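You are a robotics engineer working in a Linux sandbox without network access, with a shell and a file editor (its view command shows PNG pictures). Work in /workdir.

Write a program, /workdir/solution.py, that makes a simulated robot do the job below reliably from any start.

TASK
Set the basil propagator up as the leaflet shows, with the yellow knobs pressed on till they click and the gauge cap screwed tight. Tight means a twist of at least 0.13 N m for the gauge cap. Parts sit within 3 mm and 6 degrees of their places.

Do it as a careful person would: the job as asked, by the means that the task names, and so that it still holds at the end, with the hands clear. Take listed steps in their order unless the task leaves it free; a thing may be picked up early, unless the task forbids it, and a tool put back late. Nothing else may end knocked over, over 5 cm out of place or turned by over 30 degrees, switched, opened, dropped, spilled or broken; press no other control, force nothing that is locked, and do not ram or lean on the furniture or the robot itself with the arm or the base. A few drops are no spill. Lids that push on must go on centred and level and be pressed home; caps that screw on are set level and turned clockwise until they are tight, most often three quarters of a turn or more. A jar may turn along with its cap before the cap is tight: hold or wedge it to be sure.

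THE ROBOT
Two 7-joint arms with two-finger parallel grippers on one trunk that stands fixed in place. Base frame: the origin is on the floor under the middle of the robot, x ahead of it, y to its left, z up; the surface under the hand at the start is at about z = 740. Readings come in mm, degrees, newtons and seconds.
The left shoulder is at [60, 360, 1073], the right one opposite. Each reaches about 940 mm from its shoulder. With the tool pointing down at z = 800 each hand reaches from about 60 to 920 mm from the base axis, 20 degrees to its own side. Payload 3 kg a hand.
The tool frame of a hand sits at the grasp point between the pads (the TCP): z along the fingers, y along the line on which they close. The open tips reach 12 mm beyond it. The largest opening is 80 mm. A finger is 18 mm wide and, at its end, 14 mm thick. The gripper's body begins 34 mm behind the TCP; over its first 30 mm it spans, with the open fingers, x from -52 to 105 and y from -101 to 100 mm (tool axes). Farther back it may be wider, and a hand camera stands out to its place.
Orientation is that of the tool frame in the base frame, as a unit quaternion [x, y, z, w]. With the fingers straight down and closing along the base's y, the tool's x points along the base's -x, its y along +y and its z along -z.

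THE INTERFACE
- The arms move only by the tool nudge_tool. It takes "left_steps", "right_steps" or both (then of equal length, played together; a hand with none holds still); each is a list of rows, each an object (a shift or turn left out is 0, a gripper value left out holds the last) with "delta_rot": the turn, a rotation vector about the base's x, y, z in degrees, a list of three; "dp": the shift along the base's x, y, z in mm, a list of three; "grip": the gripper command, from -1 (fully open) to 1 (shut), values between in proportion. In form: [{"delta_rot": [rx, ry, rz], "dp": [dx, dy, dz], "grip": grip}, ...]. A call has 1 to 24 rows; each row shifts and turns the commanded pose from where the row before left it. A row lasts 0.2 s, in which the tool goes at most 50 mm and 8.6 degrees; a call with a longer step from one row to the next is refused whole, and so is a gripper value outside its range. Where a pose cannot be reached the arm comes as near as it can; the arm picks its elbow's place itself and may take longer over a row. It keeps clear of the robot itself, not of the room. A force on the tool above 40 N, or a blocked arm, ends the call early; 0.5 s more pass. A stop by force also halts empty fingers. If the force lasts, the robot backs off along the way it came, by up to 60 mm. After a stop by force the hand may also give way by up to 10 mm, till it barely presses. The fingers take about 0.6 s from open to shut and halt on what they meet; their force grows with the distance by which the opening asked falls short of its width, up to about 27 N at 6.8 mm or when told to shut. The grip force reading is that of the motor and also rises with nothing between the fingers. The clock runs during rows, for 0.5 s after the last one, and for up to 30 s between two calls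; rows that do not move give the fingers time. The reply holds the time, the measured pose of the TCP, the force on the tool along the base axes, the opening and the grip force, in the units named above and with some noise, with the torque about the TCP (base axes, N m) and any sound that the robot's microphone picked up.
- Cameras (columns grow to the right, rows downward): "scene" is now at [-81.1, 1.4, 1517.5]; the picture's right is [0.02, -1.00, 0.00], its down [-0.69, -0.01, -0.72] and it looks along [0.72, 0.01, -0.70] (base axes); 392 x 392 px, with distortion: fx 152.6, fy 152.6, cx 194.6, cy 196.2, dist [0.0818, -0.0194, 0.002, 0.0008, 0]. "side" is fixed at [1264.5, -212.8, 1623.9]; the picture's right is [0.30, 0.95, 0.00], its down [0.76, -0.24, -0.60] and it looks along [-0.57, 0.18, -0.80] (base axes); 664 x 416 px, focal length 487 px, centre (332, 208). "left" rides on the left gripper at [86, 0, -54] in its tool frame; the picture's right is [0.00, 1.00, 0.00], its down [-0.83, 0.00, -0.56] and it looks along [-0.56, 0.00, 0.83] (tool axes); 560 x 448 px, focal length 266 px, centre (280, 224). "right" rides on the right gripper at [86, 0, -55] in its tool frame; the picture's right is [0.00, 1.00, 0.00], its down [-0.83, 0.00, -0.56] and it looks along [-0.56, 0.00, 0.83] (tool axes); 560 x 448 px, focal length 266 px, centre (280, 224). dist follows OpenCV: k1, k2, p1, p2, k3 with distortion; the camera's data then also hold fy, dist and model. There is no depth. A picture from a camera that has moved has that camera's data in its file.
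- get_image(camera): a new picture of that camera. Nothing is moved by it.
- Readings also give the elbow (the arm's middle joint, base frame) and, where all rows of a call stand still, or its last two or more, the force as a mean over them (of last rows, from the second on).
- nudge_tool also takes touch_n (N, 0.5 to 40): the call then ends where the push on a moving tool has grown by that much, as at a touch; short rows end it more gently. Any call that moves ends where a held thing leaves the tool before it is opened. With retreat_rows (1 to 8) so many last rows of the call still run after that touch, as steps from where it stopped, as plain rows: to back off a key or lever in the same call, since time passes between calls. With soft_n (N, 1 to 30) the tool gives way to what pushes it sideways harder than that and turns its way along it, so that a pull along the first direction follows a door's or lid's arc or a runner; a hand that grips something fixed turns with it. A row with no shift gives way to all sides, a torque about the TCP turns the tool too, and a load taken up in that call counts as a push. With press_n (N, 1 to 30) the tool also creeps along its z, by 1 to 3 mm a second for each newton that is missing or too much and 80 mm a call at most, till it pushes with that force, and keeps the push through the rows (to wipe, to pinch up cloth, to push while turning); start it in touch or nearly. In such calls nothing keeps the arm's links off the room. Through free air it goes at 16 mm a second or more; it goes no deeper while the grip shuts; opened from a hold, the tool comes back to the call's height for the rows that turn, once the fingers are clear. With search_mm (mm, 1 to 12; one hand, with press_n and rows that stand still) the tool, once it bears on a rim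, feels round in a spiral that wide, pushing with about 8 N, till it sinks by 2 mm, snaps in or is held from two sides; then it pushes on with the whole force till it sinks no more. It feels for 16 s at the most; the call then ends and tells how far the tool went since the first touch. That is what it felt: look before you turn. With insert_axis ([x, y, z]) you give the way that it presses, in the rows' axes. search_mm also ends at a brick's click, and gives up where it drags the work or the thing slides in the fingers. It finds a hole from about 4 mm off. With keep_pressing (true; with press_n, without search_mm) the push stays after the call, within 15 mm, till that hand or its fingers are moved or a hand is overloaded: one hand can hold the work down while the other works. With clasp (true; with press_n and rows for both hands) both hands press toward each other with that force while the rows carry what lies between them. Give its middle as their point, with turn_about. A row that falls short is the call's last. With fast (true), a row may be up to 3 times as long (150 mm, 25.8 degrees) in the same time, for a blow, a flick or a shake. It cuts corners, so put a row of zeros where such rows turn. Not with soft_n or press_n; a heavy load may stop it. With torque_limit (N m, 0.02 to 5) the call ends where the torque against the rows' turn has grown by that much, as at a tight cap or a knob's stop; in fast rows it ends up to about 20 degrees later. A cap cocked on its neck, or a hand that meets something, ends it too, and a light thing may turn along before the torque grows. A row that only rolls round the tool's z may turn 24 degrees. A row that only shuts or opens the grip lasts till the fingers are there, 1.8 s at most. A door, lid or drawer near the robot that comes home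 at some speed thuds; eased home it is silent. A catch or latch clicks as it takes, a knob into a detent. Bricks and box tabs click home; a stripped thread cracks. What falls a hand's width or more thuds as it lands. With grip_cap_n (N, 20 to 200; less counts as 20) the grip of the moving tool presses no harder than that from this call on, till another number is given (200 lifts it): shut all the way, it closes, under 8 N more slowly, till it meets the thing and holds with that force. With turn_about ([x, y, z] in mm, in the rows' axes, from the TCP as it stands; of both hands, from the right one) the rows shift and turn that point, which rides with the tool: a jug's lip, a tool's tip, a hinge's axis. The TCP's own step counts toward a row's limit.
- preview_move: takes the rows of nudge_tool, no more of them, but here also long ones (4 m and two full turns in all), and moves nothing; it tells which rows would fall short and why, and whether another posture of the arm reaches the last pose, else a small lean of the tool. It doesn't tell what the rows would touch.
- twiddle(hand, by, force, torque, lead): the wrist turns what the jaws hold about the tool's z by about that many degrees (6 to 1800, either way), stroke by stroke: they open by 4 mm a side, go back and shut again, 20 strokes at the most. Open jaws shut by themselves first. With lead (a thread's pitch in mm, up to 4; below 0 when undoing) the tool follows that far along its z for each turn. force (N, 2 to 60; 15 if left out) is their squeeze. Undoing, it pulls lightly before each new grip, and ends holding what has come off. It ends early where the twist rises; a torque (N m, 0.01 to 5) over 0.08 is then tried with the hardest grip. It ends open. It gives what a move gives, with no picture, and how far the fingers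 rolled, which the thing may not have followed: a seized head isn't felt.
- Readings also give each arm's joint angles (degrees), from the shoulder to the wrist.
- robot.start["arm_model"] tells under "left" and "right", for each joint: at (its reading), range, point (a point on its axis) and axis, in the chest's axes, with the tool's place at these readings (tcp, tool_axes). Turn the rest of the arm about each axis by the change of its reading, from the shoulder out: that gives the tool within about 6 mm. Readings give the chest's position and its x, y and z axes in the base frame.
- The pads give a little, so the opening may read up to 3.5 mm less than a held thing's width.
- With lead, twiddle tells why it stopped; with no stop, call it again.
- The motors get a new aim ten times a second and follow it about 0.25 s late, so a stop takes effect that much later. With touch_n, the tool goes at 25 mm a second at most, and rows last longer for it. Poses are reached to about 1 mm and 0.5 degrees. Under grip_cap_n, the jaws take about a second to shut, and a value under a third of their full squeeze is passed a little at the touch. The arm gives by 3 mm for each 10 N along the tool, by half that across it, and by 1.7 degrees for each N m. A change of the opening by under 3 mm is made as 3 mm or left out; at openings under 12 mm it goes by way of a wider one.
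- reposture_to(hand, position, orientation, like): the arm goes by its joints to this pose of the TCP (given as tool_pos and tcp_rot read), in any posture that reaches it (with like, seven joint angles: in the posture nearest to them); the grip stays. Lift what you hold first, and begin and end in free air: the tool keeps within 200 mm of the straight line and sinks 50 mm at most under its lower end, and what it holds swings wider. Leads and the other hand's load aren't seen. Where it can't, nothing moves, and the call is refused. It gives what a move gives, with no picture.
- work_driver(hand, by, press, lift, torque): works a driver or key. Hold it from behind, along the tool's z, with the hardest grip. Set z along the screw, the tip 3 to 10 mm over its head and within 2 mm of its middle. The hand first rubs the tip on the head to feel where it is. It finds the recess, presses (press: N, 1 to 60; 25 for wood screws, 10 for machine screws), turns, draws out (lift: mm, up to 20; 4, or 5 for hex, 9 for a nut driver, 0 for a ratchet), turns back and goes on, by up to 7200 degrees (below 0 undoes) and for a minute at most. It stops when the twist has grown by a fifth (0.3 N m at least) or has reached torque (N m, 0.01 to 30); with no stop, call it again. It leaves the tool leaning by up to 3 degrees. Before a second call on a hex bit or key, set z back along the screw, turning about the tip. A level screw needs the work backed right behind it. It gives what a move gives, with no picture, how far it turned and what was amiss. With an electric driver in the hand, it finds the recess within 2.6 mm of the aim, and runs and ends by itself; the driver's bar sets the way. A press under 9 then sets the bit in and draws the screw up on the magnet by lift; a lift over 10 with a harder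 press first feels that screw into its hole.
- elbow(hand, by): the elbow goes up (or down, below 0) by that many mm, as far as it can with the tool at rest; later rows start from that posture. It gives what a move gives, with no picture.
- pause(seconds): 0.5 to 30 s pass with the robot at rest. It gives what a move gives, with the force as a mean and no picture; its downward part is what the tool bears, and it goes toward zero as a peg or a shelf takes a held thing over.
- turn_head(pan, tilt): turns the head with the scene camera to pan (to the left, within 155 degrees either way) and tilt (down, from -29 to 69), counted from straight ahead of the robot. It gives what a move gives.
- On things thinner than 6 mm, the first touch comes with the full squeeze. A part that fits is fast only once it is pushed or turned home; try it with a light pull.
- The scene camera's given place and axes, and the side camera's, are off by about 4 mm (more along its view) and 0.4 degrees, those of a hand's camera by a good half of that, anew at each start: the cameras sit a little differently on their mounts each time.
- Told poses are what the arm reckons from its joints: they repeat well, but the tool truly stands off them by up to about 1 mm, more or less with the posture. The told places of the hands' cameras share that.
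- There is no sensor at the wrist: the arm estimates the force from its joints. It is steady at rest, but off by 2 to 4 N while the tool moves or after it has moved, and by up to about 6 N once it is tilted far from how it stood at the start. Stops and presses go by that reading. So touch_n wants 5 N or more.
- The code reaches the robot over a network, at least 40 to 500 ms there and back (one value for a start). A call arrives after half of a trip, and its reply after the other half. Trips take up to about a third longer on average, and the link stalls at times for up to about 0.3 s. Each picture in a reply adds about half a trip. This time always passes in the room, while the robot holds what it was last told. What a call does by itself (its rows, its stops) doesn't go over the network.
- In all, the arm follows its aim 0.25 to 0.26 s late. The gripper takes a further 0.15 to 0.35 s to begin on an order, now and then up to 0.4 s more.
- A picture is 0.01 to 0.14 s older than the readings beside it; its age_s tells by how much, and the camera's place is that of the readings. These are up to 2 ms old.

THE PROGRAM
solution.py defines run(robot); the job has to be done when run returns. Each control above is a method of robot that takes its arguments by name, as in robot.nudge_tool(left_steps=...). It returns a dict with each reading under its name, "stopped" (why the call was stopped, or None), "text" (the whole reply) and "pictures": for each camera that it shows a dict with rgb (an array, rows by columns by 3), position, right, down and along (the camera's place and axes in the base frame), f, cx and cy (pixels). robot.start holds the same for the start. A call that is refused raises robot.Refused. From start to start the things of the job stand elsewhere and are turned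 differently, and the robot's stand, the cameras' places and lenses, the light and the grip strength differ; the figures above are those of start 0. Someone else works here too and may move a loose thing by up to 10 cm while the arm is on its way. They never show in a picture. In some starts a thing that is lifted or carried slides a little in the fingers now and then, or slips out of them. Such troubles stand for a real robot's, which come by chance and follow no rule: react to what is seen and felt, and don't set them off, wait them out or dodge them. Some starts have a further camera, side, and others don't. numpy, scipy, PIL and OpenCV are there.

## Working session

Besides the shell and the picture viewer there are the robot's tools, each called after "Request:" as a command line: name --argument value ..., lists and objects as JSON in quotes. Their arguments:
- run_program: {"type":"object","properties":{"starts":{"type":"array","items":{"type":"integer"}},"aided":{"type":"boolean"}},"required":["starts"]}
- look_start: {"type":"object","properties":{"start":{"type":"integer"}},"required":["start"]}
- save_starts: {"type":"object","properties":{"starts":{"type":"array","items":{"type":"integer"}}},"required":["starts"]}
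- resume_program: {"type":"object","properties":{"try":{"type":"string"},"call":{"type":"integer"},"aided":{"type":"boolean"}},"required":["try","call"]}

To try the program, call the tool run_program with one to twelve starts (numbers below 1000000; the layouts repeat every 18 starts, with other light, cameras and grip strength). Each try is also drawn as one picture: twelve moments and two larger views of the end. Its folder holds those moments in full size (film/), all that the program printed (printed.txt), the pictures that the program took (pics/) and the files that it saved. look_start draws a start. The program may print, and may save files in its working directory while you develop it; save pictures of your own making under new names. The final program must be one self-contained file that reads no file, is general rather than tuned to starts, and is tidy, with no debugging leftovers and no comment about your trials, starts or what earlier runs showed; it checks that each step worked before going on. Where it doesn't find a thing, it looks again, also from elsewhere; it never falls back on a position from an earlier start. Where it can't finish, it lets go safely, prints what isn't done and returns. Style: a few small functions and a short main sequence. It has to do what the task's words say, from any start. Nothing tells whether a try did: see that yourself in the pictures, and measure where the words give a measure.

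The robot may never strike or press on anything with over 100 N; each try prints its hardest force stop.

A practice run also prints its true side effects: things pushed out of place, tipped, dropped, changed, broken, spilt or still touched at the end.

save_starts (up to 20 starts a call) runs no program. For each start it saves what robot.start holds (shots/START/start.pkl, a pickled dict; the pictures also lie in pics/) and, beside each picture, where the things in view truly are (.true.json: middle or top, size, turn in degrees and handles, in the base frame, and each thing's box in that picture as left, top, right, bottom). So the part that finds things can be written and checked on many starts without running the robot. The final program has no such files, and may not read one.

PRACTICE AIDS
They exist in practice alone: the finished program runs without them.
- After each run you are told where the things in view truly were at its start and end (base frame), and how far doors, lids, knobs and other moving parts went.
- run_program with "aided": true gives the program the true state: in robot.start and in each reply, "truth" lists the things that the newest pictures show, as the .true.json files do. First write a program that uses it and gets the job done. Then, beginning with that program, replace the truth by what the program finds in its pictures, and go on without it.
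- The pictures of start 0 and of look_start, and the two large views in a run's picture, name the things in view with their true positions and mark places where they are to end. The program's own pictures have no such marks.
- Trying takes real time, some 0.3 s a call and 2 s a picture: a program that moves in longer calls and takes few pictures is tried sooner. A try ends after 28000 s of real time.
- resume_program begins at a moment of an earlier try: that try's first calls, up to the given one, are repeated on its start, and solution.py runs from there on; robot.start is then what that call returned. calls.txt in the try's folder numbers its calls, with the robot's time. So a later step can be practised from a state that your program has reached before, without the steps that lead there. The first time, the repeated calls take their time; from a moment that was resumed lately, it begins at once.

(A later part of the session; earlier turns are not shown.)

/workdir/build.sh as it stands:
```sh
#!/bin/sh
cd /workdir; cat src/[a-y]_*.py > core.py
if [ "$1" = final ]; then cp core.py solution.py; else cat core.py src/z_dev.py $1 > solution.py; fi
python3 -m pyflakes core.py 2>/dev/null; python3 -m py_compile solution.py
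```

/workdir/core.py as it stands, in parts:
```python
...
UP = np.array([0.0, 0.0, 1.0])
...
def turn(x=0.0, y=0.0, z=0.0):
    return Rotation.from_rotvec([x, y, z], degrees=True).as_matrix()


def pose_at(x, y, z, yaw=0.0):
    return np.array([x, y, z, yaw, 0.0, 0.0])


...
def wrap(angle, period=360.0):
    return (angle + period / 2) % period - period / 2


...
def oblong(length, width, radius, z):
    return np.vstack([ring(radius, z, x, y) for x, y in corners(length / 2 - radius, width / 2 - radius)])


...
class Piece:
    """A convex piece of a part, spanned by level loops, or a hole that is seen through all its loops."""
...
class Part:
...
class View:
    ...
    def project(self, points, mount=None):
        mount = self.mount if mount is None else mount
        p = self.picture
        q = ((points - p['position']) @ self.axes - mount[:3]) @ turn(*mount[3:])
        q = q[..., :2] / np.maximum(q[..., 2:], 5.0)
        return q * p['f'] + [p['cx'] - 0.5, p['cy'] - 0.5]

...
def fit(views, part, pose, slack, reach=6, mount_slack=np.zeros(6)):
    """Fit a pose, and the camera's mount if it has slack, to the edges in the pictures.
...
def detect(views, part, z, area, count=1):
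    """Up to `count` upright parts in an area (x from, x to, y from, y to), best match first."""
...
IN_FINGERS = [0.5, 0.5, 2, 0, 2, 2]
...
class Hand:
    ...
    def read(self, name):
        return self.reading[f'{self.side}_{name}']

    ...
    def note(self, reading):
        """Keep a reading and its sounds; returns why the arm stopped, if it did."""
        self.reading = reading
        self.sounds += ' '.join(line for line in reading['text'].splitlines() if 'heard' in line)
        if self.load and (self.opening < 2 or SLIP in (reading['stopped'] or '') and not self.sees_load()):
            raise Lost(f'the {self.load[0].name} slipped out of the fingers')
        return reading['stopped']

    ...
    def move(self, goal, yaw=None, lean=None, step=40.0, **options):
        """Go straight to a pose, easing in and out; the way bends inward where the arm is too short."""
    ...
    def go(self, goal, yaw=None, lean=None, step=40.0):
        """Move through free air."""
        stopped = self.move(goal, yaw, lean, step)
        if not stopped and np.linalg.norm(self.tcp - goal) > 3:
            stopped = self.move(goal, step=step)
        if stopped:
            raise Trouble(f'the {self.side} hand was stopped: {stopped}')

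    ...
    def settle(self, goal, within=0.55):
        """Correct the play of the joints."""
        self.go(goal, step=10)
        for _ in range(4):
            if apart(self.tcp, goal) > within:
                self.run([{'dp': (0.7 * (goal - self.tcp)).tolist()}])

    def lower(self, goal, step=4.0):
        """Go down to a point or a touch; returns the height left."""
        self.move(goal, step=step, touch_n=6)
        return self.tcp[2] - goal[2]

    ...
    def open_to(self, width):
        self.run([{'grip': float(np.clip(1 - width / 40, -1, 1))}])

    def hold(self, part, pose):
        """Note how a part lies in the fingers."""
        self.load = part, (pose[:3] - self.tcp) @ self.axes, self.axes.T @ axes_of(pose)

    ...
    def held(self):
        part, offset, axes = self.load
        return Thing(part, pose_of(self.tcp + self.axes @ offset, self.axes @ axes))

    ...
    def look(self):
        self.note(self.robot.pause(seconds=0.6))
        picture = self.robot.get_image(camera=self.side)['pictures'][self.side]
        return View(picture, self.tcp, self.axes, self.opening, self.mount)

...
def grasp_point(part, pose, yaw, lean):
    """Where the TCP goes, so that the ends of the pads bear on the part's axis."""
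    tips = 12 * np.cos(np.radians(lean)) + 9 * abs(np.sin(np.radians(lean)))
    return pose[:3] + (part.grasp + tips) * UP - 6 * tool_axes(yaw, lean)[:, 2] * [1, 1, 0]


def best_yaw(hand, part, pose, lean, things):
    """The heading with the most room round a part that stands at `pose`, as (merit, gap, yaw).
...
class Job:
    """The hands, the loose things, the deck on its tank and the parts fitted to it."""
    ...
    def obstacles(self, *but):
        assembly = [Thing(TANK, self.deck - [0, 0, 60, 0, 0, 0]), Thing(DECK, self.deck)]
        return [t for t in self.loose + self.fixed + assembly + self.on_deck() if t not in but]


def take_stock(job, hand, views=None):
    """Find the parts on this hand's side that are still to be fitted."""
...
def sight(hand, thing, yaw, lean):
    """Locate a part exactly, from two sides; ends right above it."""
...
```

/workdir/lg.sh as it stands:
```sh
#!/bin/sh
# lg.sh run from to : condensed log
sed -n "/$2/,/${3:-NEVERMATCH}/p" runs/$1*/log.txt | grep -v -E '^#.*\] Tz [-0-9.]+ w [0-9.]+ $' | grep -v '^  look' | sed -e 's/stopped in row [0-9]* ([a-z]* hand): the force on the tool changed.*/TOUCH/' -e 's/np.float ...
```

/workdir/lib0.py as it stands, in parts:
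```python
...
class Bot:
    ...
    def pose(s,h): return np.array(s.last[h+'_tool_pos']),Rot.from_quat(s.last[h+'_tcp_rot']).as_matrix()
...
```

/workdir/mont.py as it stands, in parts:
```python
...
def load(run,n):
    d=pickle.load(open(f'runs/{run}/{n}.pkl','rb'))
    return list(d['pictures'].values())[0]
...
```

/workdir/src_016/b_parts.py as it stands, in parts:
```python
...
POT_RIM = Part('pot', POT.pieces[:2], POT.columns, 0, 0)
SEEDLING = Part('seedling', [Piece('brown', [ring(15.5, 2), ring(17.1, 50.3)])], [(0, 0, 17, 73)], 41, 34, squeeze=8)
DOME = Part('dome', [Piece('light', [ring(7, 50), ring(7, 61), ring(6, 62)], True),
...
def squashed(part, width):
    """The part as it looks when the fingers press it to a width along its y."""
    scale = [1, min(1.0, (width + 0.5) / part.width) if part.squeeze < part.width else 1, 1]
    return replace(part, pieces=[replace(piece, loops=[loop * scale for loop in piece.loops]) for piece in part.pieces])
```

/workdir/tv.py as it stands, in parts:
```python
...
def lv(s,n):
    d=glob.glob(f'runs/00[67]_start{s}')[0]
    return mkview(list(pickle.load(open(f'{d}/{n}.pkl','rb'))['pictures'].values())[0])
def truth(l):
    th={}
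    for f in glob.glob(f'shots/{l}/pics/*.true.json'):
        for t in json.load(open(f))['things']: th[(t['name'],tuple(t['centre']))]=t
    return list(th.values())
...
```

View /workdir/v/m.png

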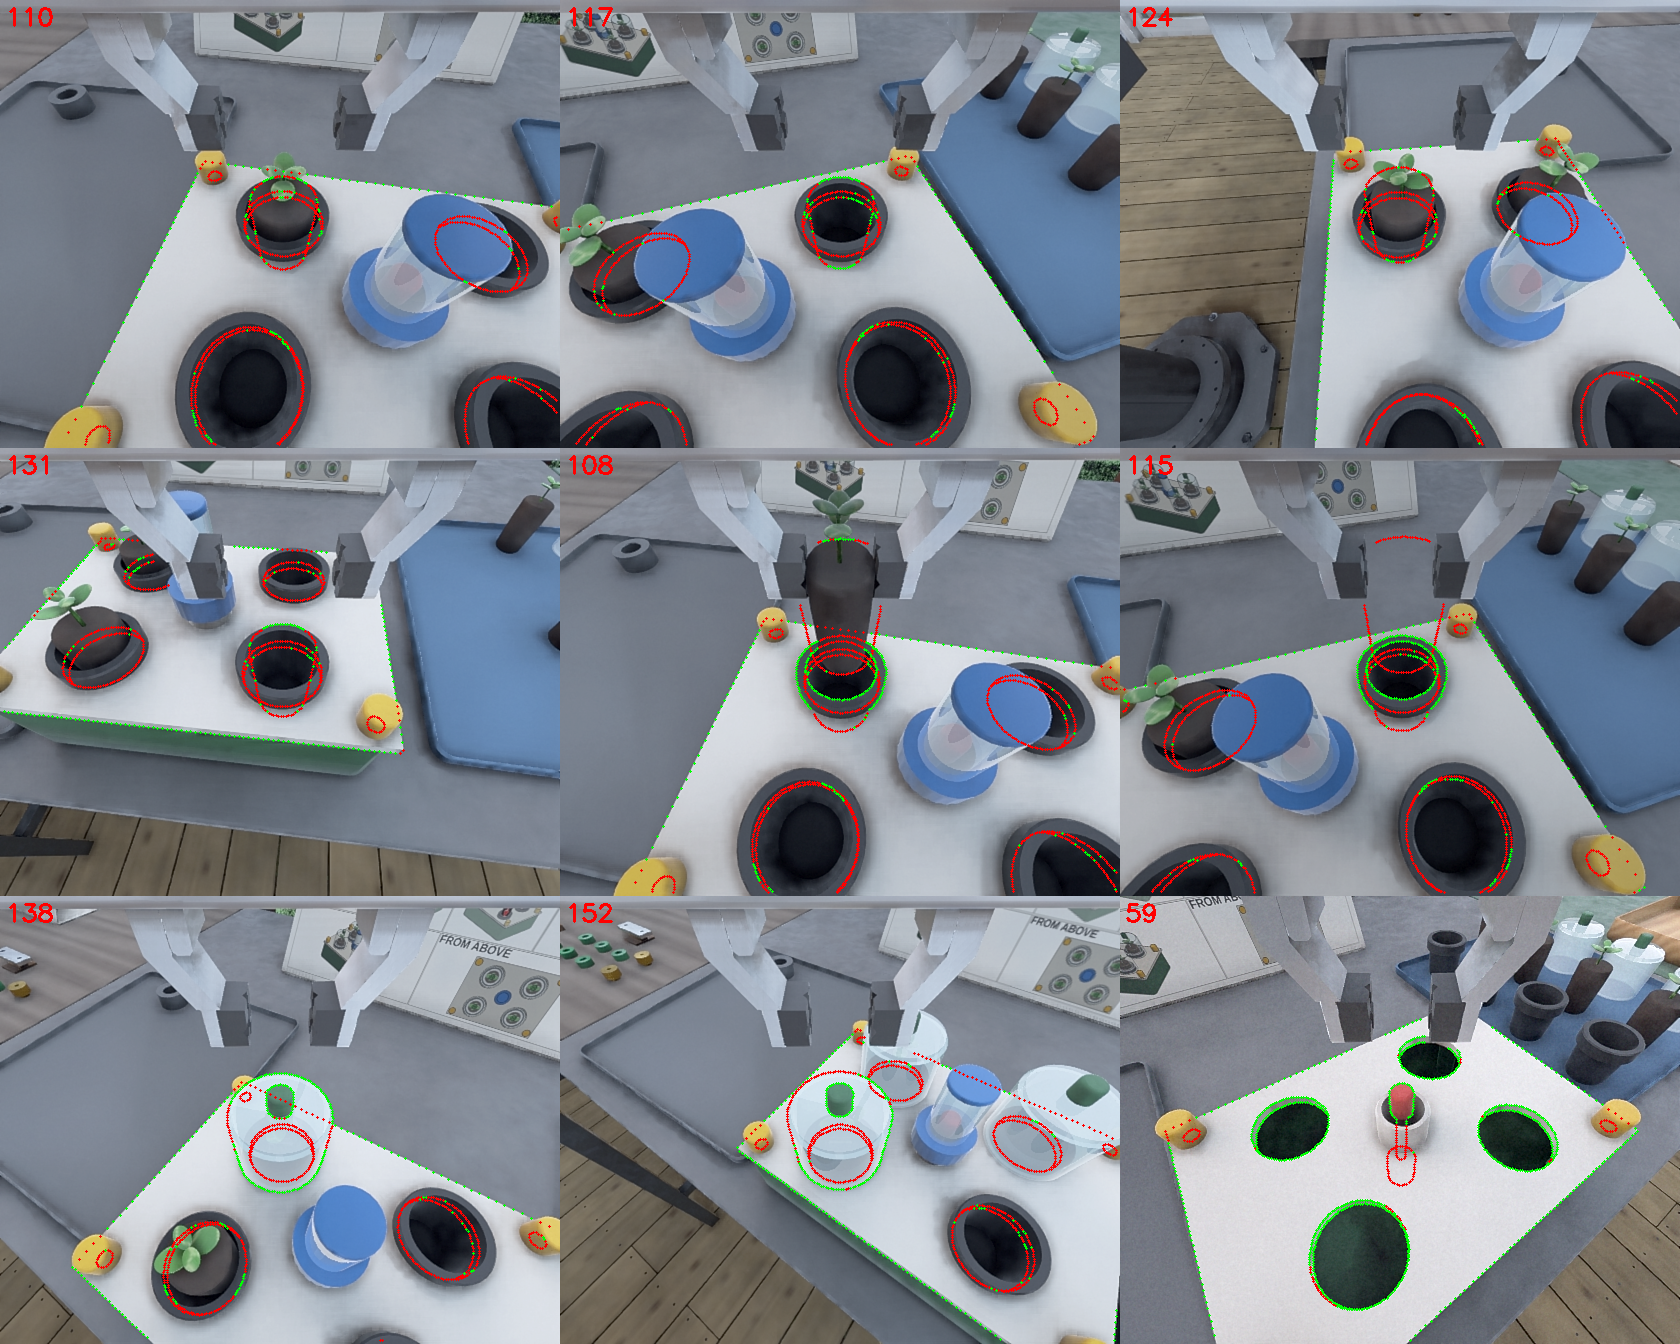

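```bash
cd /workdir; for r in 203 205 210 212; do echo $r; grep -E '^in hand' runs/016_start$r/log.txt | sed -e 's/in hand//' -e 's/  */ /g' | tr '\n' ';'; echo; done; ./lg.sh 016_start203 'fit tank v.9' 'INSTALL knob' | cut -c1-150; grep -A8 'fit tank v.9' runs/016_start210/log.txt | cut -c1-140;  grep -B12 -A3 'stops so far' runs/016_start203/log.txt | head -24 | cut -c1-330
```

```text
203
 [ 0. -0.4 -0.4] [-0.5 -0.9] 1.0; [-0.1 -0.6 0.2] [ 1. -0.9] 1.0; [ 0. -0.5 -0.1] [ 0.3 -1. ] 1.0; [ 0.1 -0.7 0.7] [0.6 0.1] 0.88; [ 0. 0.2 -1.4] [-0.2 -1.1] 0.76; [ 0.3 -0.8 -0.2] [-0.3 -0.6] 0.83; [ 2.3 0.1 -0.6] [ 0.8 -1.4] 0.3; [ 2. -0.2 -0.4] [ 0.8 -0.9] 0.31; [ 1.6 -0.7 -0.7] [ 0. -2.6] 0.31; [ 2.4 -0.4 -0.5] [ 0.1 -0.3] 0.75; [-0.5 -1.4 -1. ] [-0.3 -2.9] 0.25; [-0.5 -1.7 -1.2] [-1. -1.6] 0.28; [-0.1 -0.3 -1.1] [ 1.4 -1.7] 0.3; [-0.5 0.1 -0.7] [-0.1 -1.6] 0.26;
205
 [-0.1 -1. -0.2] [ 1.1 -0.8] 1.0; [-0.1 -0.6 -0.1] [0.5 0. ] 0.9; [-0.3 -0.8 -0.4] [ 1.9 -0.2] 0.97; [ 0.1 -0.5 0.6] [2. 3.2] 0.53; [ 0. 0.4 -0.5] [ 0.4 -0.3] 0.73; [-0. -0.8 -0.8] [ 0.1 -0.6] 0.83; [ 1.5 -0.6 -1.1] [-0.2 0.1] 0.76; [ 0.5 -0.5 -0.9] [ 0.5 -0.1] 0.73; [ 0.6 0.2 -0.2] [ 0.7 -0.1] 0.61; [ 1.7 -0.6 -0.9] [-0. 0.1] 0.74; [-0. -0.1 -1.9] [ 1. -0.4] 0.6; [-0. 0.3 -1.9] [ 0.3 -1.4] 0.65; [ 0.1 -0.3 0.7] [0.2 0.1] 0.05; [-0.1 -0.4 -1.2] [ 1.3 -1. ] 0.67; [ 0.9 -0.3 -0.2] [-1. 1.6] 0.78; [ 1.1 -0.4 -0.2] [-0.9 2. ] 0.72; [ 1.2 -0.4 -0. ] [-1.2 1.8] 0.78; [0.8 0.1 1. ] [-0.6 2.4] 0.72;
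210
 [0.1 0.8 0.2] [-1.3 0.3] 1.0; [0.2 0.8 0.3] [-1.4 0.2] 1.0; [0.2 0.9 0.7] [-1.4 0.3] 1.0; [0. 0.9 0.1] [-1. -0.] 1.0; [-0. 0.4 0. ] [-0.4 0.1] 0.73; [0.3 0.2 0.2] [-0.4 0.5] 0.73; [ 0.8 1.2 -0.8] [-0.4 -0.6] 0.82; [ 0.9 0.5 -0.8] [-0.1 0.2] 0.75; [1.1 1.1 0. ] [-0. -0.3] 0.7; [ 0.5 -0.3 0.1] [0.9 0.2] 0.62; [0.2 0.9 2.8] [ 0.3 -3.5] 0.51; [ 0.1 0.3 -1.3] [-1. -1.4] 0.69; [-0.1 -0.1 -1.4] [0.8 0.2] 0.08; [ 0. -1. -1.] [ 0.3 -1. ] 0.56; [ 0. -0. 7.5] [ 1.4 -1.2] 0.15; [0. 0.3 0.5] [-1.4 1.8] 0.77; [0.1 0.6 0.7] [-0.9 2.1] 0.68; [-0. 0.7 0.8] [-1.4 2.1] 0.76; [-0. 0.2 0.8] [-1.6 2.1] 0.73;
212
 [ 0.1 0.4 -0.1] [-1.1 -0.3] 1.0; [ 0. 0.5 -0.1] [-0.7 0.3] 1.0; [0. 0.6 4.5] [-0.3 0.1] 0.91; [ 0.1 -0. -1.5] [-1.2 -1.1] 0.68; [ 1.2 0.4 -0.4] [0. 0.1] 0.76; [ 1.4 0.6 -0.7] [-0. -0.1] 0.71; [ 1.2 0.9 -0.4] [ 0.2 -0.1] 0.78; [ 1. 0.6 -0.5] [0.1 0.1] 0.71; [-0. 0. -1.2] [ 0.6 -1.3] 0.58; [ 0.1 -0.3 -1.2] [ 0.2 -1.8] 0.64; [ 0.1 0.2 -0.9] [ 0.4 -0.7] 0.5; [-0.2 0. -1.7] [-0.5 0.3] 0.05; [-0.1 0.2 0.6] [-1.1 1.8] 0.77; [0.4 0.5 0.1] [-0.7 2. ] 0.68; [ 0.1 -0.2 0.9] [-1.1 2.2] 0.77; [0.6 0.5 0.6] [-1.4 2.5] 0.56;
 fit tank v[9] -> [777.4 -46.7 740. 109.9 0. 0. ] d [-2.4 -2.8 0. -0.4 0. 0. ] m 0.61 
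 fit tank v[10, 11] -> [638.8 -33.4 740. 89.8 0. 0. ] d [ 1.4 0.4 0. -0.2 0. 0. ] m 0.87 
 fit deck v[12] -> [666.1 254.5 744. 90.5 0. 0. ] d [ 0. 0.3 0. -0. 0. 0. ] m 1.00 
 fit deck v[13] -> [665.8 254.4 743.9 90.5 0.1 -0.2] d [-0.3 -0.1 -0.1 0. 0.1 -0.2] m 0.93 
 fit deck v[14] -> [638. -33.5 830.2 89.3 0.5 -0.1] d [ 0.3 -0.4 0.1 0.1 -0. 0.1] m 0.97 
seat [ 0.6 -0.3 0.2]
 fit deck v[15] -> [639.7 -33.4 800. 90. 0. -0.2] d [ 0.9 -0.1 0. 0.2 0. -0.2] m 0.94 
INSTALL knob (-103, -68, 5)
  fit tank v[9] -> [837.2 -55.4 740.   80.1   0.    0. ] d [-0.4 -1.5  0.   0.2  0.   0. ] m 0.58 
#32 53.6 nudge r n7 {'touch_n': 10} [762.1, -41.0, 776.1] F [-2.6, -0.3, -0.2] Tz -0.24 w 35.5 
#33 55.0 nudge r n1  [761.9, -40.8, 776.1] F [-1.9, 0.4, -0.8] Tz -0.08 w 2.9 
#34 60.5 nudge r n24  [568.2, -50.1, 776.1] F [-0.5, 1.5, -3.4] Tz -0.09 w 2.9 
#35 61.3 nudge r n1  [560.3, -50.0, 776.3] F [-0.7, 1.2, -2.1] Tz -0.22 w 2.9 
#36 62.5 nudge r n1  [560.4, -50.0, 776.3] F [-0.5, 1.4, -2.1] Tz -0.17 w 30.0 
#37 64.3 nudge r n6  [559.5, -50.1, 910.2] F [-0.5, -0.4, -1.8] Tz -0.38 w 30.0 
#38 68.9 nudge r n20  [470.1, -420.0, 980.6] F [-0.4, 0.4, -1.9] Tz -0.15 w 30.0 
#39 73.7 nudge l n21  [637.6, -50.0, 929.4] F [2.8, 1.8, -1.1] Tz -0.03 w 79.9 
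  fit knob v[27] -> [ 571.8 -136.3  827.9  -44.2    1.1   -1.3] d [-0.4 -0.5 -0.2  0.   1.  -0.9] m 1.00 
in hand [-0.1 -0.6  0.2] [ 1.  -0.9] 1.0
  fit deck v[26, 27] -> [639.3 -34.1 800.5  90.1   0.   -0. ] d [-1.  -0.7  0.2  0.2  0.   0. ] m 0.93 
  fit stud v[26, 27] -> [ 570.5 -136.2  805.5    0.     0.     0. ] d [-0.9  1.   0.   0.   0.   0. ] m 0.72 
#124 201.7 nudge l n2  [570.5, -136.6, 833.6] F [-1.6, 0.2, 0.6] Tz -0.12 w 16.6 
#125 202.6 nudge l n1  [570.6, -136.6, 833.9] F [-1.1, -0.2, 0.7] Tz -0.14 w 16.6 
#126 203.4 nudge l n1  [570.1, -135.8, 835.0] F [-1.3, 0.5, 0.1] Tz -0.2 w 16.6 
#127 205.5 nudge l n7 {'touch_n': 6} [570.7, -136.1, 821.0] F [-0.4, 0.6, 4.6] Tz -0.05 w 16.6 
short [ 0.4 -0.1  0.9]
  look 28 left tcp [ 570.6 -136.2  821. ] yaw -44 lean 0 w 16.6
#130 210.1 nudge l n12 {'press_n': 30, 'insert_axis': [0, 0, -1]} [571.5, -137.0, 818.8] F [-7.6, 7.8, 31.0] Tz 0.04 w 16.3 heard: snap
#131 212.0 nudge l n6 {'press_n': 4, 'insert_axis': [0, 0, -1]} [570.9, -136.3, 818.8] F [1.1, -0.9, 4.0] Tz -0.06 w 16.3 
#132 213.1 nudge l n1  [570.4, -135.9, 818.7] F [0.1, 0.5, 0.3] Tz -0.11 w 22.3 stops so far: 1, the hardest at 40 N|stopped in row 1 (left hand): the force on the tool passed its limit at 40 N (the readings are from after the stop); the commanded pose is now the measured one
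#133 214.6 nudge l n4  [570.2, -135.9, 863.3] F [-0.8, 0.1, -1.1] Tz -0.12 w 22.3 stops so far: 1, the hardest at 40 N
  look 29 left tcp [ 570.4 -135.7  863.7] yaw -44 lean 0 w 22.3
  fit deck v[29] -> [638.3 -34.2 800.6  89.8   0.   -0. ] d [-1.  -0.1  0.2 -0.3  0.   0. ] m 0.98 
  fit knob v[29] -> [ 570.3 -137.1  804.6    0.     0.     0. ] d [ 0.3 -0.2 -1.1  0.   0.   0. ] m 1.00 
INSTALL knob (103, -68, 5)
FETCH knob [  6.  -30.4 -24.3   6.5] [831.9 354.6 744. ]
#136 218.0 nudge l n1  [570.3, -135.7, 863.6] F [-1.1, -0.1, -1.1] Tz -0.12 w 27.4 stops so far: 1, the hardest at 40 N
#137 219.1 nudge l n2  [570.5, -135.4, 909.9] F [-1.3, 1.0, -0.9] Tz -0.37 w 27.4 stops so far: 1, the hardest at 40 N
#138 224.3 nudge l n23  [831.8, 353.5, 909.8] F [-0.9, -1.1, -0.9] Tz -0.06 w 27.4 stops so far: 1, the hardest at 40 N
  look 30 left tcp [831.9 353.5 910.1] yaw -120 lean 0 w 27.4
  fit knob v[30] -> [831.7 354.8 744.    0.    0.    0. ] d [-0.1  0.2  0.   0.   0.   0. ] m 1.00 
```

```bash
cd /workdir; cat tv.py; python3 - <<'E'
from tv import *
D=pickle.load(open('v/lay.pkl','rb'))
for l in range(18):
    kn,fl,cap=D[l]
    T=truth(l); d=[t for t in T if 'deck' in t['name']][0]; dk=np.array(d['centre'][:2]); R=turn(z=wrap(d['yaw']+90,180))[:2,:2]
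    f=lambda p:((p[:2]-dk)@R).round().astype(int).tolist()
    print(l,dk,wrap(d['yaw']+90,180),'knobs',sorted(f(k) for k in kn),'float',f(fl),'cap',f(cap))
print([t['name'] for t in truth(0)])
E
```

```text
import glob,json,pickle,time,sys
from core import *
np.set_printoptions(precision=1,suppress=True,linewidth=170)
def mkview(p,opening=80,mount=None,cam=(86,0,-54.5)):
    A=np.array([p['right'],p['down'],p['along']]).T
    T=np.array([[0,1,0],[-0.8267,0,-0.5627],[-0.5627,0,0.8267]]).T
    R=A@T.T; tcp=p['position']-R@np.array(cam)
    return View(p,tcp,R,opening,np.zeros(6) if mount is None else mount)
def lv(s,n):
    d=glob.glob(f'runs/00[67]_start{s}')[0]
    return mkview(list(pickle.load(open(f'{d}/{n}.pkl','rb'))['pictures'].values())[0])
def truth(l):
    th={}
    for f in glob.glob(f'shots/{l}/pics/*.true.json'):
        for t in json.load(open(f))['things']: th[(t['name'],tuple(t['centre']))]=t
    return list(th.values())
def draw(view,items,s=2,gain=0.8):
    im=cv2.resize((255*(view.picture['rgb'][:,:,::-1]/255.)**gain).astype(np.uint8),None,fx=s,fy=s,interpolation=cv2.INTER_CUBIC)
    for part,pose in items:
        P,N,E,W=find_edges(view,part,pose,2)
        for q,e,w in zip(view.project(placed(P,pose)),E,W):
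            ok=w>0.5 and np.linalg.norm(q-e)<1
            cv2.circle(im,tuple(np.int32((q+.5)*s)),1,(0,255,0) if ok else (0,0,255),-1)
    return im[::-1,::-1].copy()
NAMES={'tank':'propagator tank','deck':'planting deck','knob':'locking knob','float':'level float','pot':'seedling pot','seedling':'basil seedling','dome':'clear dome','gauge cap':''}
if __name__=='__main__':
    L=(540,960,80,520);Rr=(520,940,-600,-100)
    for part,z,area,cnt,names in [(TANK,740,(580,920,-200,120),1,['R2','R0']),(DECK,744,(580,800,100,400),1,['L0']),(KNOB,744,L,4,['L0','L1']),(FLOAT,747,L,1,['L0','L1']),(CAP,744,L,1,['L0','L1']),(POT,744,Rr,4,['R0','R1']),(SEEDLING,744,Rr,4,['R0','R1']),(DOME,744,Rr,4,['R0','R1'])]:
        if len(sys.argv)>1 and part.name not in sys.argv[1:]: continue
        print(part.name); t0=time.time()
        for s in range(100,118):
            f=detect([lv(s,n) for n in names],part,z,area,cnt)
            T=[t for t in truth(s%18) if t['name']==NAMES[part.name]]
            err=[round(min(apart(t['centre'],p) for p,m in f[:cnt]),1) for t in T]
            print('  ',s,'err',err,'match',[round(m,2) for p,m in f[:cnt]],'|',[round(m,2) for p,m in f[cnt:cnt+1]], *([p[:2].round() for p,m in f[:cnt]] if part in(KNOB,CAP) else []), round(wrap(f[0][0][3]-T[0]['yaw'],180),1) if not part.round else '')
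        print(time.time()-t0)
0 [670. 291.] 0.0 knobs [[120, -92], [120, -32], [140, 125], [176, -7]] float [176, 48] cap [178, -52]
1 [649. 241.] 2.0 knobs [[121, -90], [121, -30], [158, 107], [202, 115]] float [177, 48] cap [178, -50]
2 [663. 238.] 1.0 knobs [[121, -93], [122, -33], [123, 87], [244, 124]] float [180, 46] cap [179, -54]
3 [669. 292.] -2.0 knobs [[123, -93], [123, -34], [128, 118], [134, 22]] float [180, 45] cap [180, -54]
4 [646. 290.] -4.0 knobs [[126, 21], [134, -13], [137, -73], [174, 143]] float [188, 69] cap [193, -31]
5 [667. 253.] 1.0 knobs [[122, -88], [122, -28], [167, 101], [208, 7]] float [180, 53] cap [180, -48]
6 [661. 198.] -2.0 knobs [[121, -91], [121, -30], [130, 46], [190, -1]] float [180, 50] cap [180, -51]
7 [670. 291.] 0.0 knobs [[122, -90], [122, -29], [214, 118], [241, 4]] float [181, 52] cap [181, -49]
8 [679. 243.] 0.0 knobs [[118, -27], [119, -87], [129, 128], [204, 106]] float [174, 54] cap [176, -46]
9 [653. 192.] 2.0 knobs [[123, -85], [123, -27], [136, 79], [252, 59]] float [179, 51] cap [179, -46]
10 [656. 297.] -2.0 knobs [[123, -84], [123, -26], [127, 29], [242, 61]] float [177, 52] cap [179, -45]
11 [661. 252.] -3.0 knobs [[124, -86], [124, -28], [125, 47], [165, 117]] float [180, 50] cap [180, -48]
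12 [659. 237.] 1.0 knobs [[122, -88], [122, -28], [198, 106], [245, 2]] float [178, 51] cap [179, -48]
13 [648. 234.] 1.0 knobs [[123, -86], [123, -28], [157, 119], [237, 21]] float [178, 50] cap [178, -47]
14 [681. 241.] -1.0 knobs [[110, 127], [119, -86], [119, -27], [208, 101]] float [175, 51] cap [175, -47]
15 [665. 237.] 3.0 knobs [[118, -87], [118, -28], [200, 117], [238, 74]] float [175, 51] cap [175, -48]
16 [684. 241.] 3.0 knobs [[106, 76], [117, -85], [117, -27], [145, 122]] float [173, 51] cap [174, -46]
17 [667. 248.] 2.0 knobs [[123, -89], [123, -29], [134, 4], [208, 101]] float [180, 50] cap [181, -50]
['propagator tank', 'planting deck', 'level float', 'seedling pot', 'basil seedling', 'clear dome', 'seedling pot', 'basil seedling', 'clear dome', 'seedling pot', 'basil seedling', 'clear dome', 'seedling pot', 'basil seedling', 'clear dome', 'locking knob']
```

```bash
cd /workdir; python3 - <<'E'
from tv import *
ims=[]
for s in (100,104,108,112,113,115):
    l=s%18; T=truth(l); d=[t for t in T if 'deck' in t['name']][0]; dk=np.array(d['centre'][:2]); R=turn(z=wrap(d['yaw']+90,180))
    v=lv(s,'L1'); v0=lv(s,'L0')
    xs=np.arange(280,-140,-.7); ys=np.arange(180,-180,-.7)
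    G=np.stack(np.meshgrid(xs,ys,[748.],indexing='ij'),-1)[:,:,0]@R.T+[*dk,0]
    im=cv2.remap(v0.picture['rgb'],v0.project(G).astype(np.float32),None,cv2.INTER_CUBIC)[:,:,::-1].copy()
    for x in (224,-100): cv2.line(im,(0,int((280-x)/.7)),(25,int((280-x)/.7)),(0,0,255),1)
    for y in (138,-138): cv2.line(im,(int((180-y)/.7),0),(int((180-y)/.7),60),(0,0,255),1)
    cv2.putText(im,str(l),(5,25),0,.8,(0,0,255),2); ims.append(im)
cv2.imwrite('v/m.png',np.vstack([np.hstack(ims[:3]),np.hstack(ims[3:])]))
E
```

```text
(no output)
```

View /workdir/v/m.png

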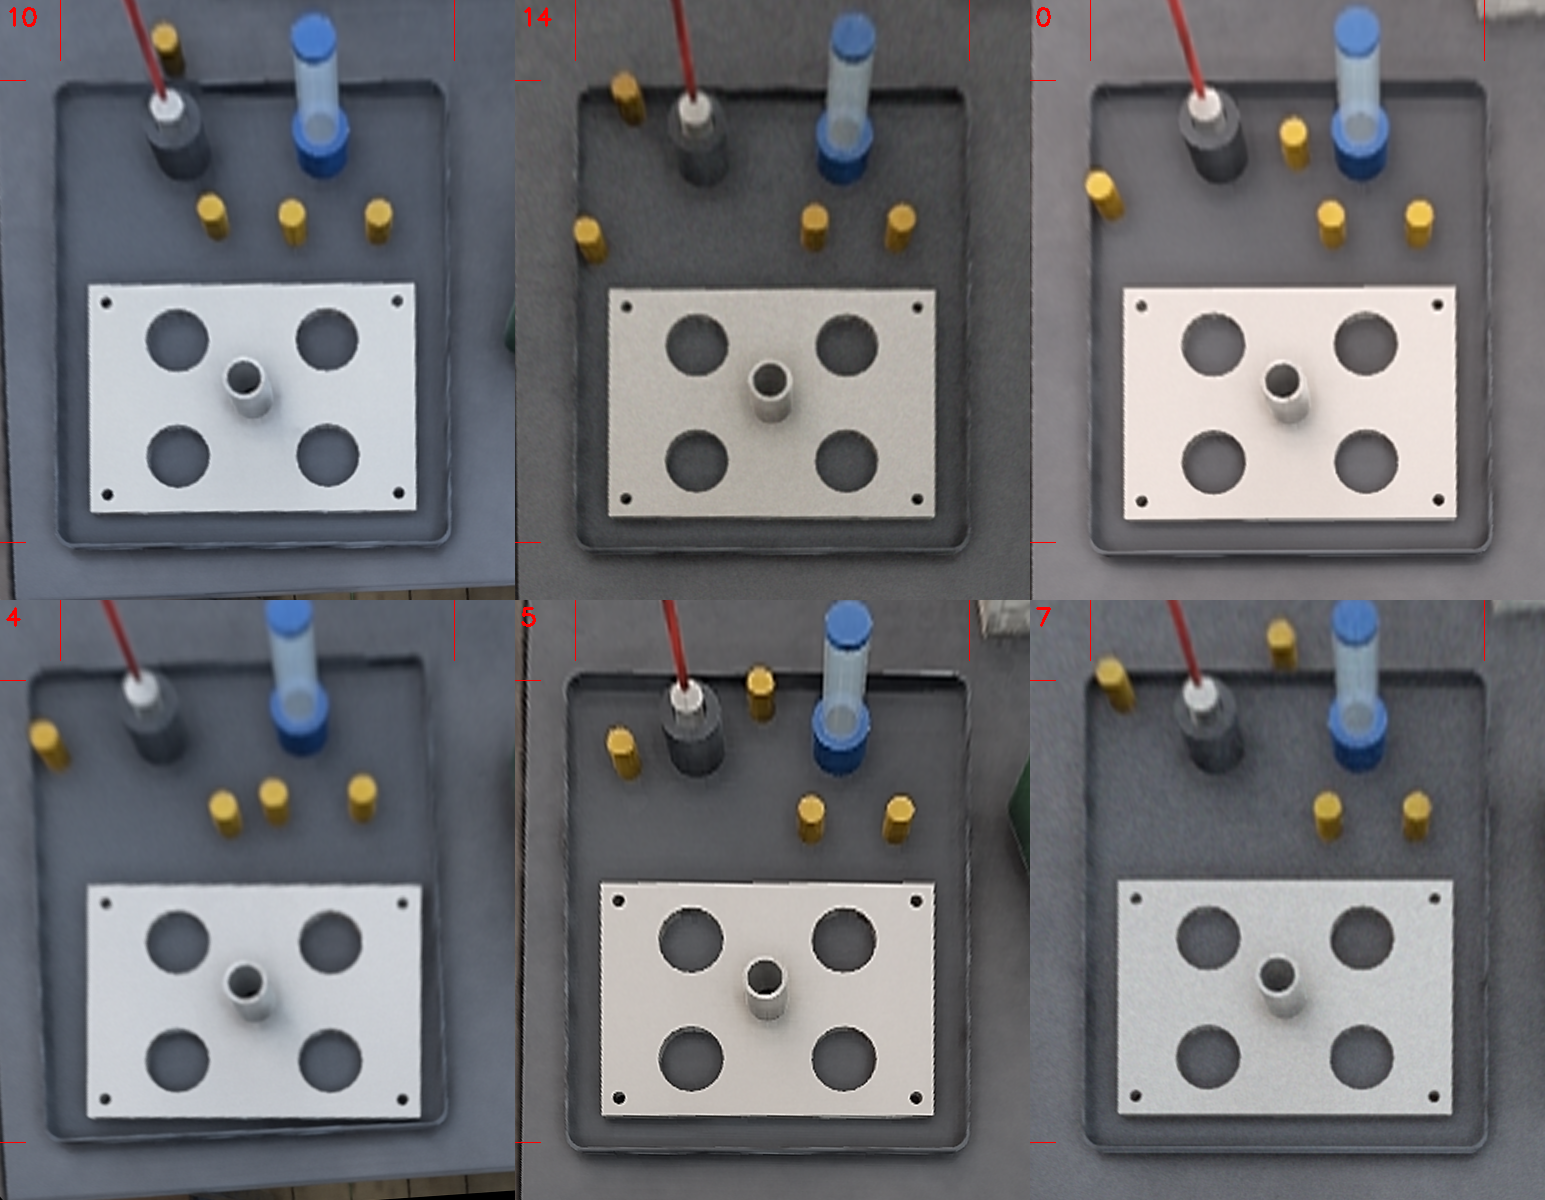

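```bash
cd /workdir; cat > t_tray.py <<'E'
from tv import *
V=[]
for s in range(100,118):
    l=s%18; T=truth(l); d=[t for t in T if 'deck' in t['name']][0]
    V.append((l,[lv(s,'L0'),lv(s,'L1')],pose_at(*d['centre'][:2],744,wrap(d['yaw']+90,180))))
def mk(L,W,top=8,low=-4): return Part('tray',[Piece('dim',[oblong(L,W,14,top),oblong(L-2,W-2,14,low)])],[],0,0,round=False)
for L in (322,325,328,331):
    print(L,[round(np.mean([fit(v,mk(L,W),p+np.r_[turn(z=p[3])@[58,0,0],0,0,0],[10,10,0,3,0,0],12)[1] for l,v,p in V[:8]]),2) for W in (276,279,282,285)])
for l,v,p in V:
    q,m=fit(v,mk(326,280),p+np.r_[turn(z=p[3])@[58,0,0],0,0,0],[10,10,0,3,0,0],14)
    d=detect(v,mk(326,280),744,(600,860,120,380))
    print(l,((q[:3]-p[:3])@turn(z=p[3]))[:2],round(q[3]-p[3],1),round(m,2),'|',(d[0][0]-q)[[0,1,3]],[round(x[1],2) for x in d[:2]])
E
time python3 t_tray.py
```

```text
322 [np.float64(0.69), np.float64(0.58), np.float64(0.53), np.float64(0.48)]
325 [np.float64(0.65), np.float64(0.53), np.float64(0.42), np.float64(0.41)]
328 [np.float64(0.53), np.float64(0.5), np.float64(0.44), np.float64(0.41)]
331 [np.float64(0.53), np.float64(0.45), np.float64(0.36), np.float64(0.37)]
10 [57.5  0.9] 0.4 0.47 | [ 5.6 -0.1  0.3] [0.52, 0.36]
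11 [58.2 -1.2] -0.1 0.41 | [ -1.6  -3.9 180.3] [0.59, 0.47]
12 [60.5  2.1] 0.1 0.59 | [-0.   0.6 -0. ] [0.57, 0.53]
13 [56.1 -4.9] -0.1 0.52 | [ 6.4 -0.3  0.7] [0.56, 0.46]
14 [55.2  1.8] 1.0 0.33 | [-4.6 -5.  -0.8] [0.52, 0.5]
15 [55.7 -0. ] -0.1 0.35 | [-6.3 -2.6 -0.1] [0.58, 0.44]
16 [51.2  2.3] -0.3 0.42 | [-2.3 -5.5  0.4] [0.59, 0.39]
17 [62.8  0.4] -0.2 0.64 | [20.  13.2 88.8] [0.43, 0.37]
0 [58.4 -1.6] 0.2 0.75 | [ 0.  0. -0.] [0.75, 0.44]
1 [59.7 -2.2] -0.0 0.53 | [ 0.1 -1.4  0.1] [0.65, 0.45]
2 [62.1 -3.4] -0.7 0.66 | [15.2  0.5 -0.1] [0.55, 0.47]
3 [63.  -6.5] -0.3 0.68 | [15.4 -1.   0.3] [0.46, 0.09]
4 [72.  13.6] 2.5 0.67 | [-31.9 -24.8  90.2] [0.47, 0.38]
5 [60.7  3.8] -0.1 0.69 | [15.2 -0.  -0. ] [0.6, 0.41]
6 [60.8 -0.2] -0.2 0.77 | [15.9 -0.4 -0. ] [0.64, 0.48]
7 [61.5  0.6] 0.0 0.66 | [15.5  0.3 -0. ] [0.61, 0.08]
8 [57.   2.1] 0.9 0.65 | [21.3 20.7 89.6] [0.47, 0.45]
9 [58.   2.6] 0.1 0.36 | [ 4.4  2.8 -0.7] [0.51, 0.47]
real	0m8.227s
user	0m8.265s
sys	0m0.148s
```

```bash
cd /workdir; cat > t_tray.py <<'E'
from tv import *
V=[]
D=pickle.load(open('v/lay.pkl','rb'))
for s in range(100,118):
    l=s%18; T=truth(l); d=[t for t in T if 'deck' in t['name']][0]; p=pose_at(*d['centre'][:2],744,wrap(d['yaw']+90,180))
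    V.append((l,[lv(s,'L0'),lv(s,'L1')],p,(D[l][1]+D[l][2])[:3]/2))
def mk(L,W,top=8,low=-4): return Part('tray',[Piece('dim',[oblong(L,W,14,top),oblong(L,W,14,low)])],[],0,0,round=False)
for top,low in ((8,-4),(6,-4),(6,0)):
  for L in (316,319,322,325):
    out=[]
    for W in (270,273,276,279):
        R=[(fit(v,mk(L,W,top,low),p+np.r_[turn(z=p[3])@[58,0,0],0,0,0],[10,10,0,3,0,0],12),mid) for l,v,p,mid in V]
        o=np.array([((mid-q[:3])@turn(z=q[3]))[:2] for (q,m),mid in R])
        out.append(f'{np.mean([m for (q,m),_ in R]):.2f} {o.mean(0)} {o.std(0)}')
    print(top,low,L,' | '.join(out))
E
time python3 t_tray.py
```

```text
8 -4 316 0.80 [119.    0.1] [1.1 0.7] | 0.72 [119.6   0.5] [1.3 1. ] | 0.63 [120.1   1.3] [1.8 1.6] | 0.59 [120.3   2.2] [2.1 2.1]
8 -4 319 0.78 [118.   -0.1] [1.  0.6] | 0.81 [118.4   0.3] [1.2 0.9] | 0.68 [118.7   1.1] [1.5 1.4] | 0.61 [118.9   2. ] [1.8 1.8]
8 -4 322 0.67 [116.9  -0.2] [1.4 0.5] | 0.79 [117.3   0.1] [1.1 0.7] | 0.76 [117.7   0.6] [1.3 1.1] | 0.61 [117.8   1.5] [1.5 1.4]
8 -4 325 0.66 [116.1  -0.2] [2.8 0.6] | 0.68 [116.7   0. ] [2.3 0.7] | 0.71 [117.1   0.4] [1.  1.1] | 0.62 [118.5   1.1] [1.4 1.7]
6 -4 316 0.79 [118.4   0.1] [1.1 0.6] | 0.75 [119.    0.4] [1.2 0.9] | 0.64 [119.8   0.8] [1.6 1.3] | 0.62 [120.2   1.7] [2.1 2.1]
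6 -4 319 0.77 [117.3  -0.1] [1.1 0.6] | 0.83 [117.7   0.3] [1.1 0.8] | 0.69 [118.3   0.7] [1.4 1.3] | 0.64 [118.7   1.6] [1.9 1.9]
6 -4 322 0.67 [116.1  -0.2] [1.1 0.6] | 0.80 [116.7   0.1] [1.1 0.7] | 0.80 [117.1   0.5] [1.2 1. ] | 0.66 [117.4   1.3] [1.5 1.6]
6 -4 325 0.65 [114.9  -0.2] [2.3 0.6] | 0.69 [115.7   0. ] [2.1 0.6] | 0.80 [116.    0.3] [1.1 0.8] | 0.71 [116.4   0.8] [1.3 1.2]
6 0 316 0.78 [119.5   0.1] [1.1 0.6] | 0.72 [120.2   0.4] [1.2 0.9] | 0.64 [121.    0.8] [1.6 1.4] | 0.61 [121.3   1.7] [2.2 2.1]
6 0 319 0.80 [118.3   0. ] [1.1 0.6] | 0.80 [118.7   0.3] [1.1 0.8] | 0.67 [119.4   0.8] [1.5 1.3] | 0.63 [119.8   1.7] [2. 2.]
6 0 322 0.70 [117.2  -0.2] [1.1 0.7] | 0.83 [117.7   0.2] [1.1 0.8] | 0.77 [118.    0.6] [1.2 1.1] | 0.65 [118.4   1.5] [1.7 1.7]
6 0 325 0.64 [115.6  -0.2] [1.2 0.7] | 0.73 [116.4   0.1] [1.  0.7] | 0.82 [117.    0.4] [1.2 0.9] | 0.70 [117.3   1. ] [1.4 1.3]
real	0m13.745s
user	0m13.833s
sys	0m0.112s
```

```bash
cd /workdir; python3 - <<'E'
s=open('src/b_parts.py').read()
s=s.replace("41, 34, squeeze=8)","41, 34, squeeze=4.5)")
open('src/b_parts.py','w').write(s)
E
cat > x/e4.py <<'E'
def _run(robot):
    job = Job(robot); right = job.right
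    job.deck = pose_at(400, 600, 800, 90)
    take_stock(job, right)
    S = sorted((t for t in job.loose if t.part is SEEDLING), key=lambda t: t.pose[0])
    for t, stages in zip(S, ([29.5], [35, 29.5], [35, 28], [36, 32, 28.5])):
        lean = 0 if t.pose[0] < 850 else 10
        _, gap, yaw = best_yaw(right, SEEDLING, t.pose, lean, job.obstacles(t))
        right.open_to(43)
        top = sight(right, t, yaw, lean)
        point = grasp_point(SEEDLING, t.pose, yaw, lean)
        right.settle(np.r_[point[:2], top + 20]); right.lower(point, 8)
        out = []
        for w in stages:
            right.open_to(w); out.append((right.opening, right.read('grip_force'), 'S' if right.reading['stopped'] else ''))
        right.note(robot.pause(seconds=1)); out.append((right.opening, right.read('grip_force')))
        right.hold(SEEDLING, pose_at(*t.pose[:3], yaw)); load, right.load = right.load, None
        stops = 0
        for goal in (point + 90 * UP, point + [-80, 100, 110], point + 90 * UP):
            for _ in range(3):
                if not right.move(goal): break
                stops += 1
        right.load = load
        m = fit([right.look()], squashed(SEEDLING, right.opening), right.held.pose, IN_FINGERS)[1]
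        right.load = None
        right.move(point + 15 * UP); right.lower(point)
        print(t.pose[:2].round(), stages, out, 'stops', stops, 'm', round(m, 2))
        right.open_to(43); right.go(point + 60 * UP)
E
./build.sh x/e4.py
```

```text
(no output)
```

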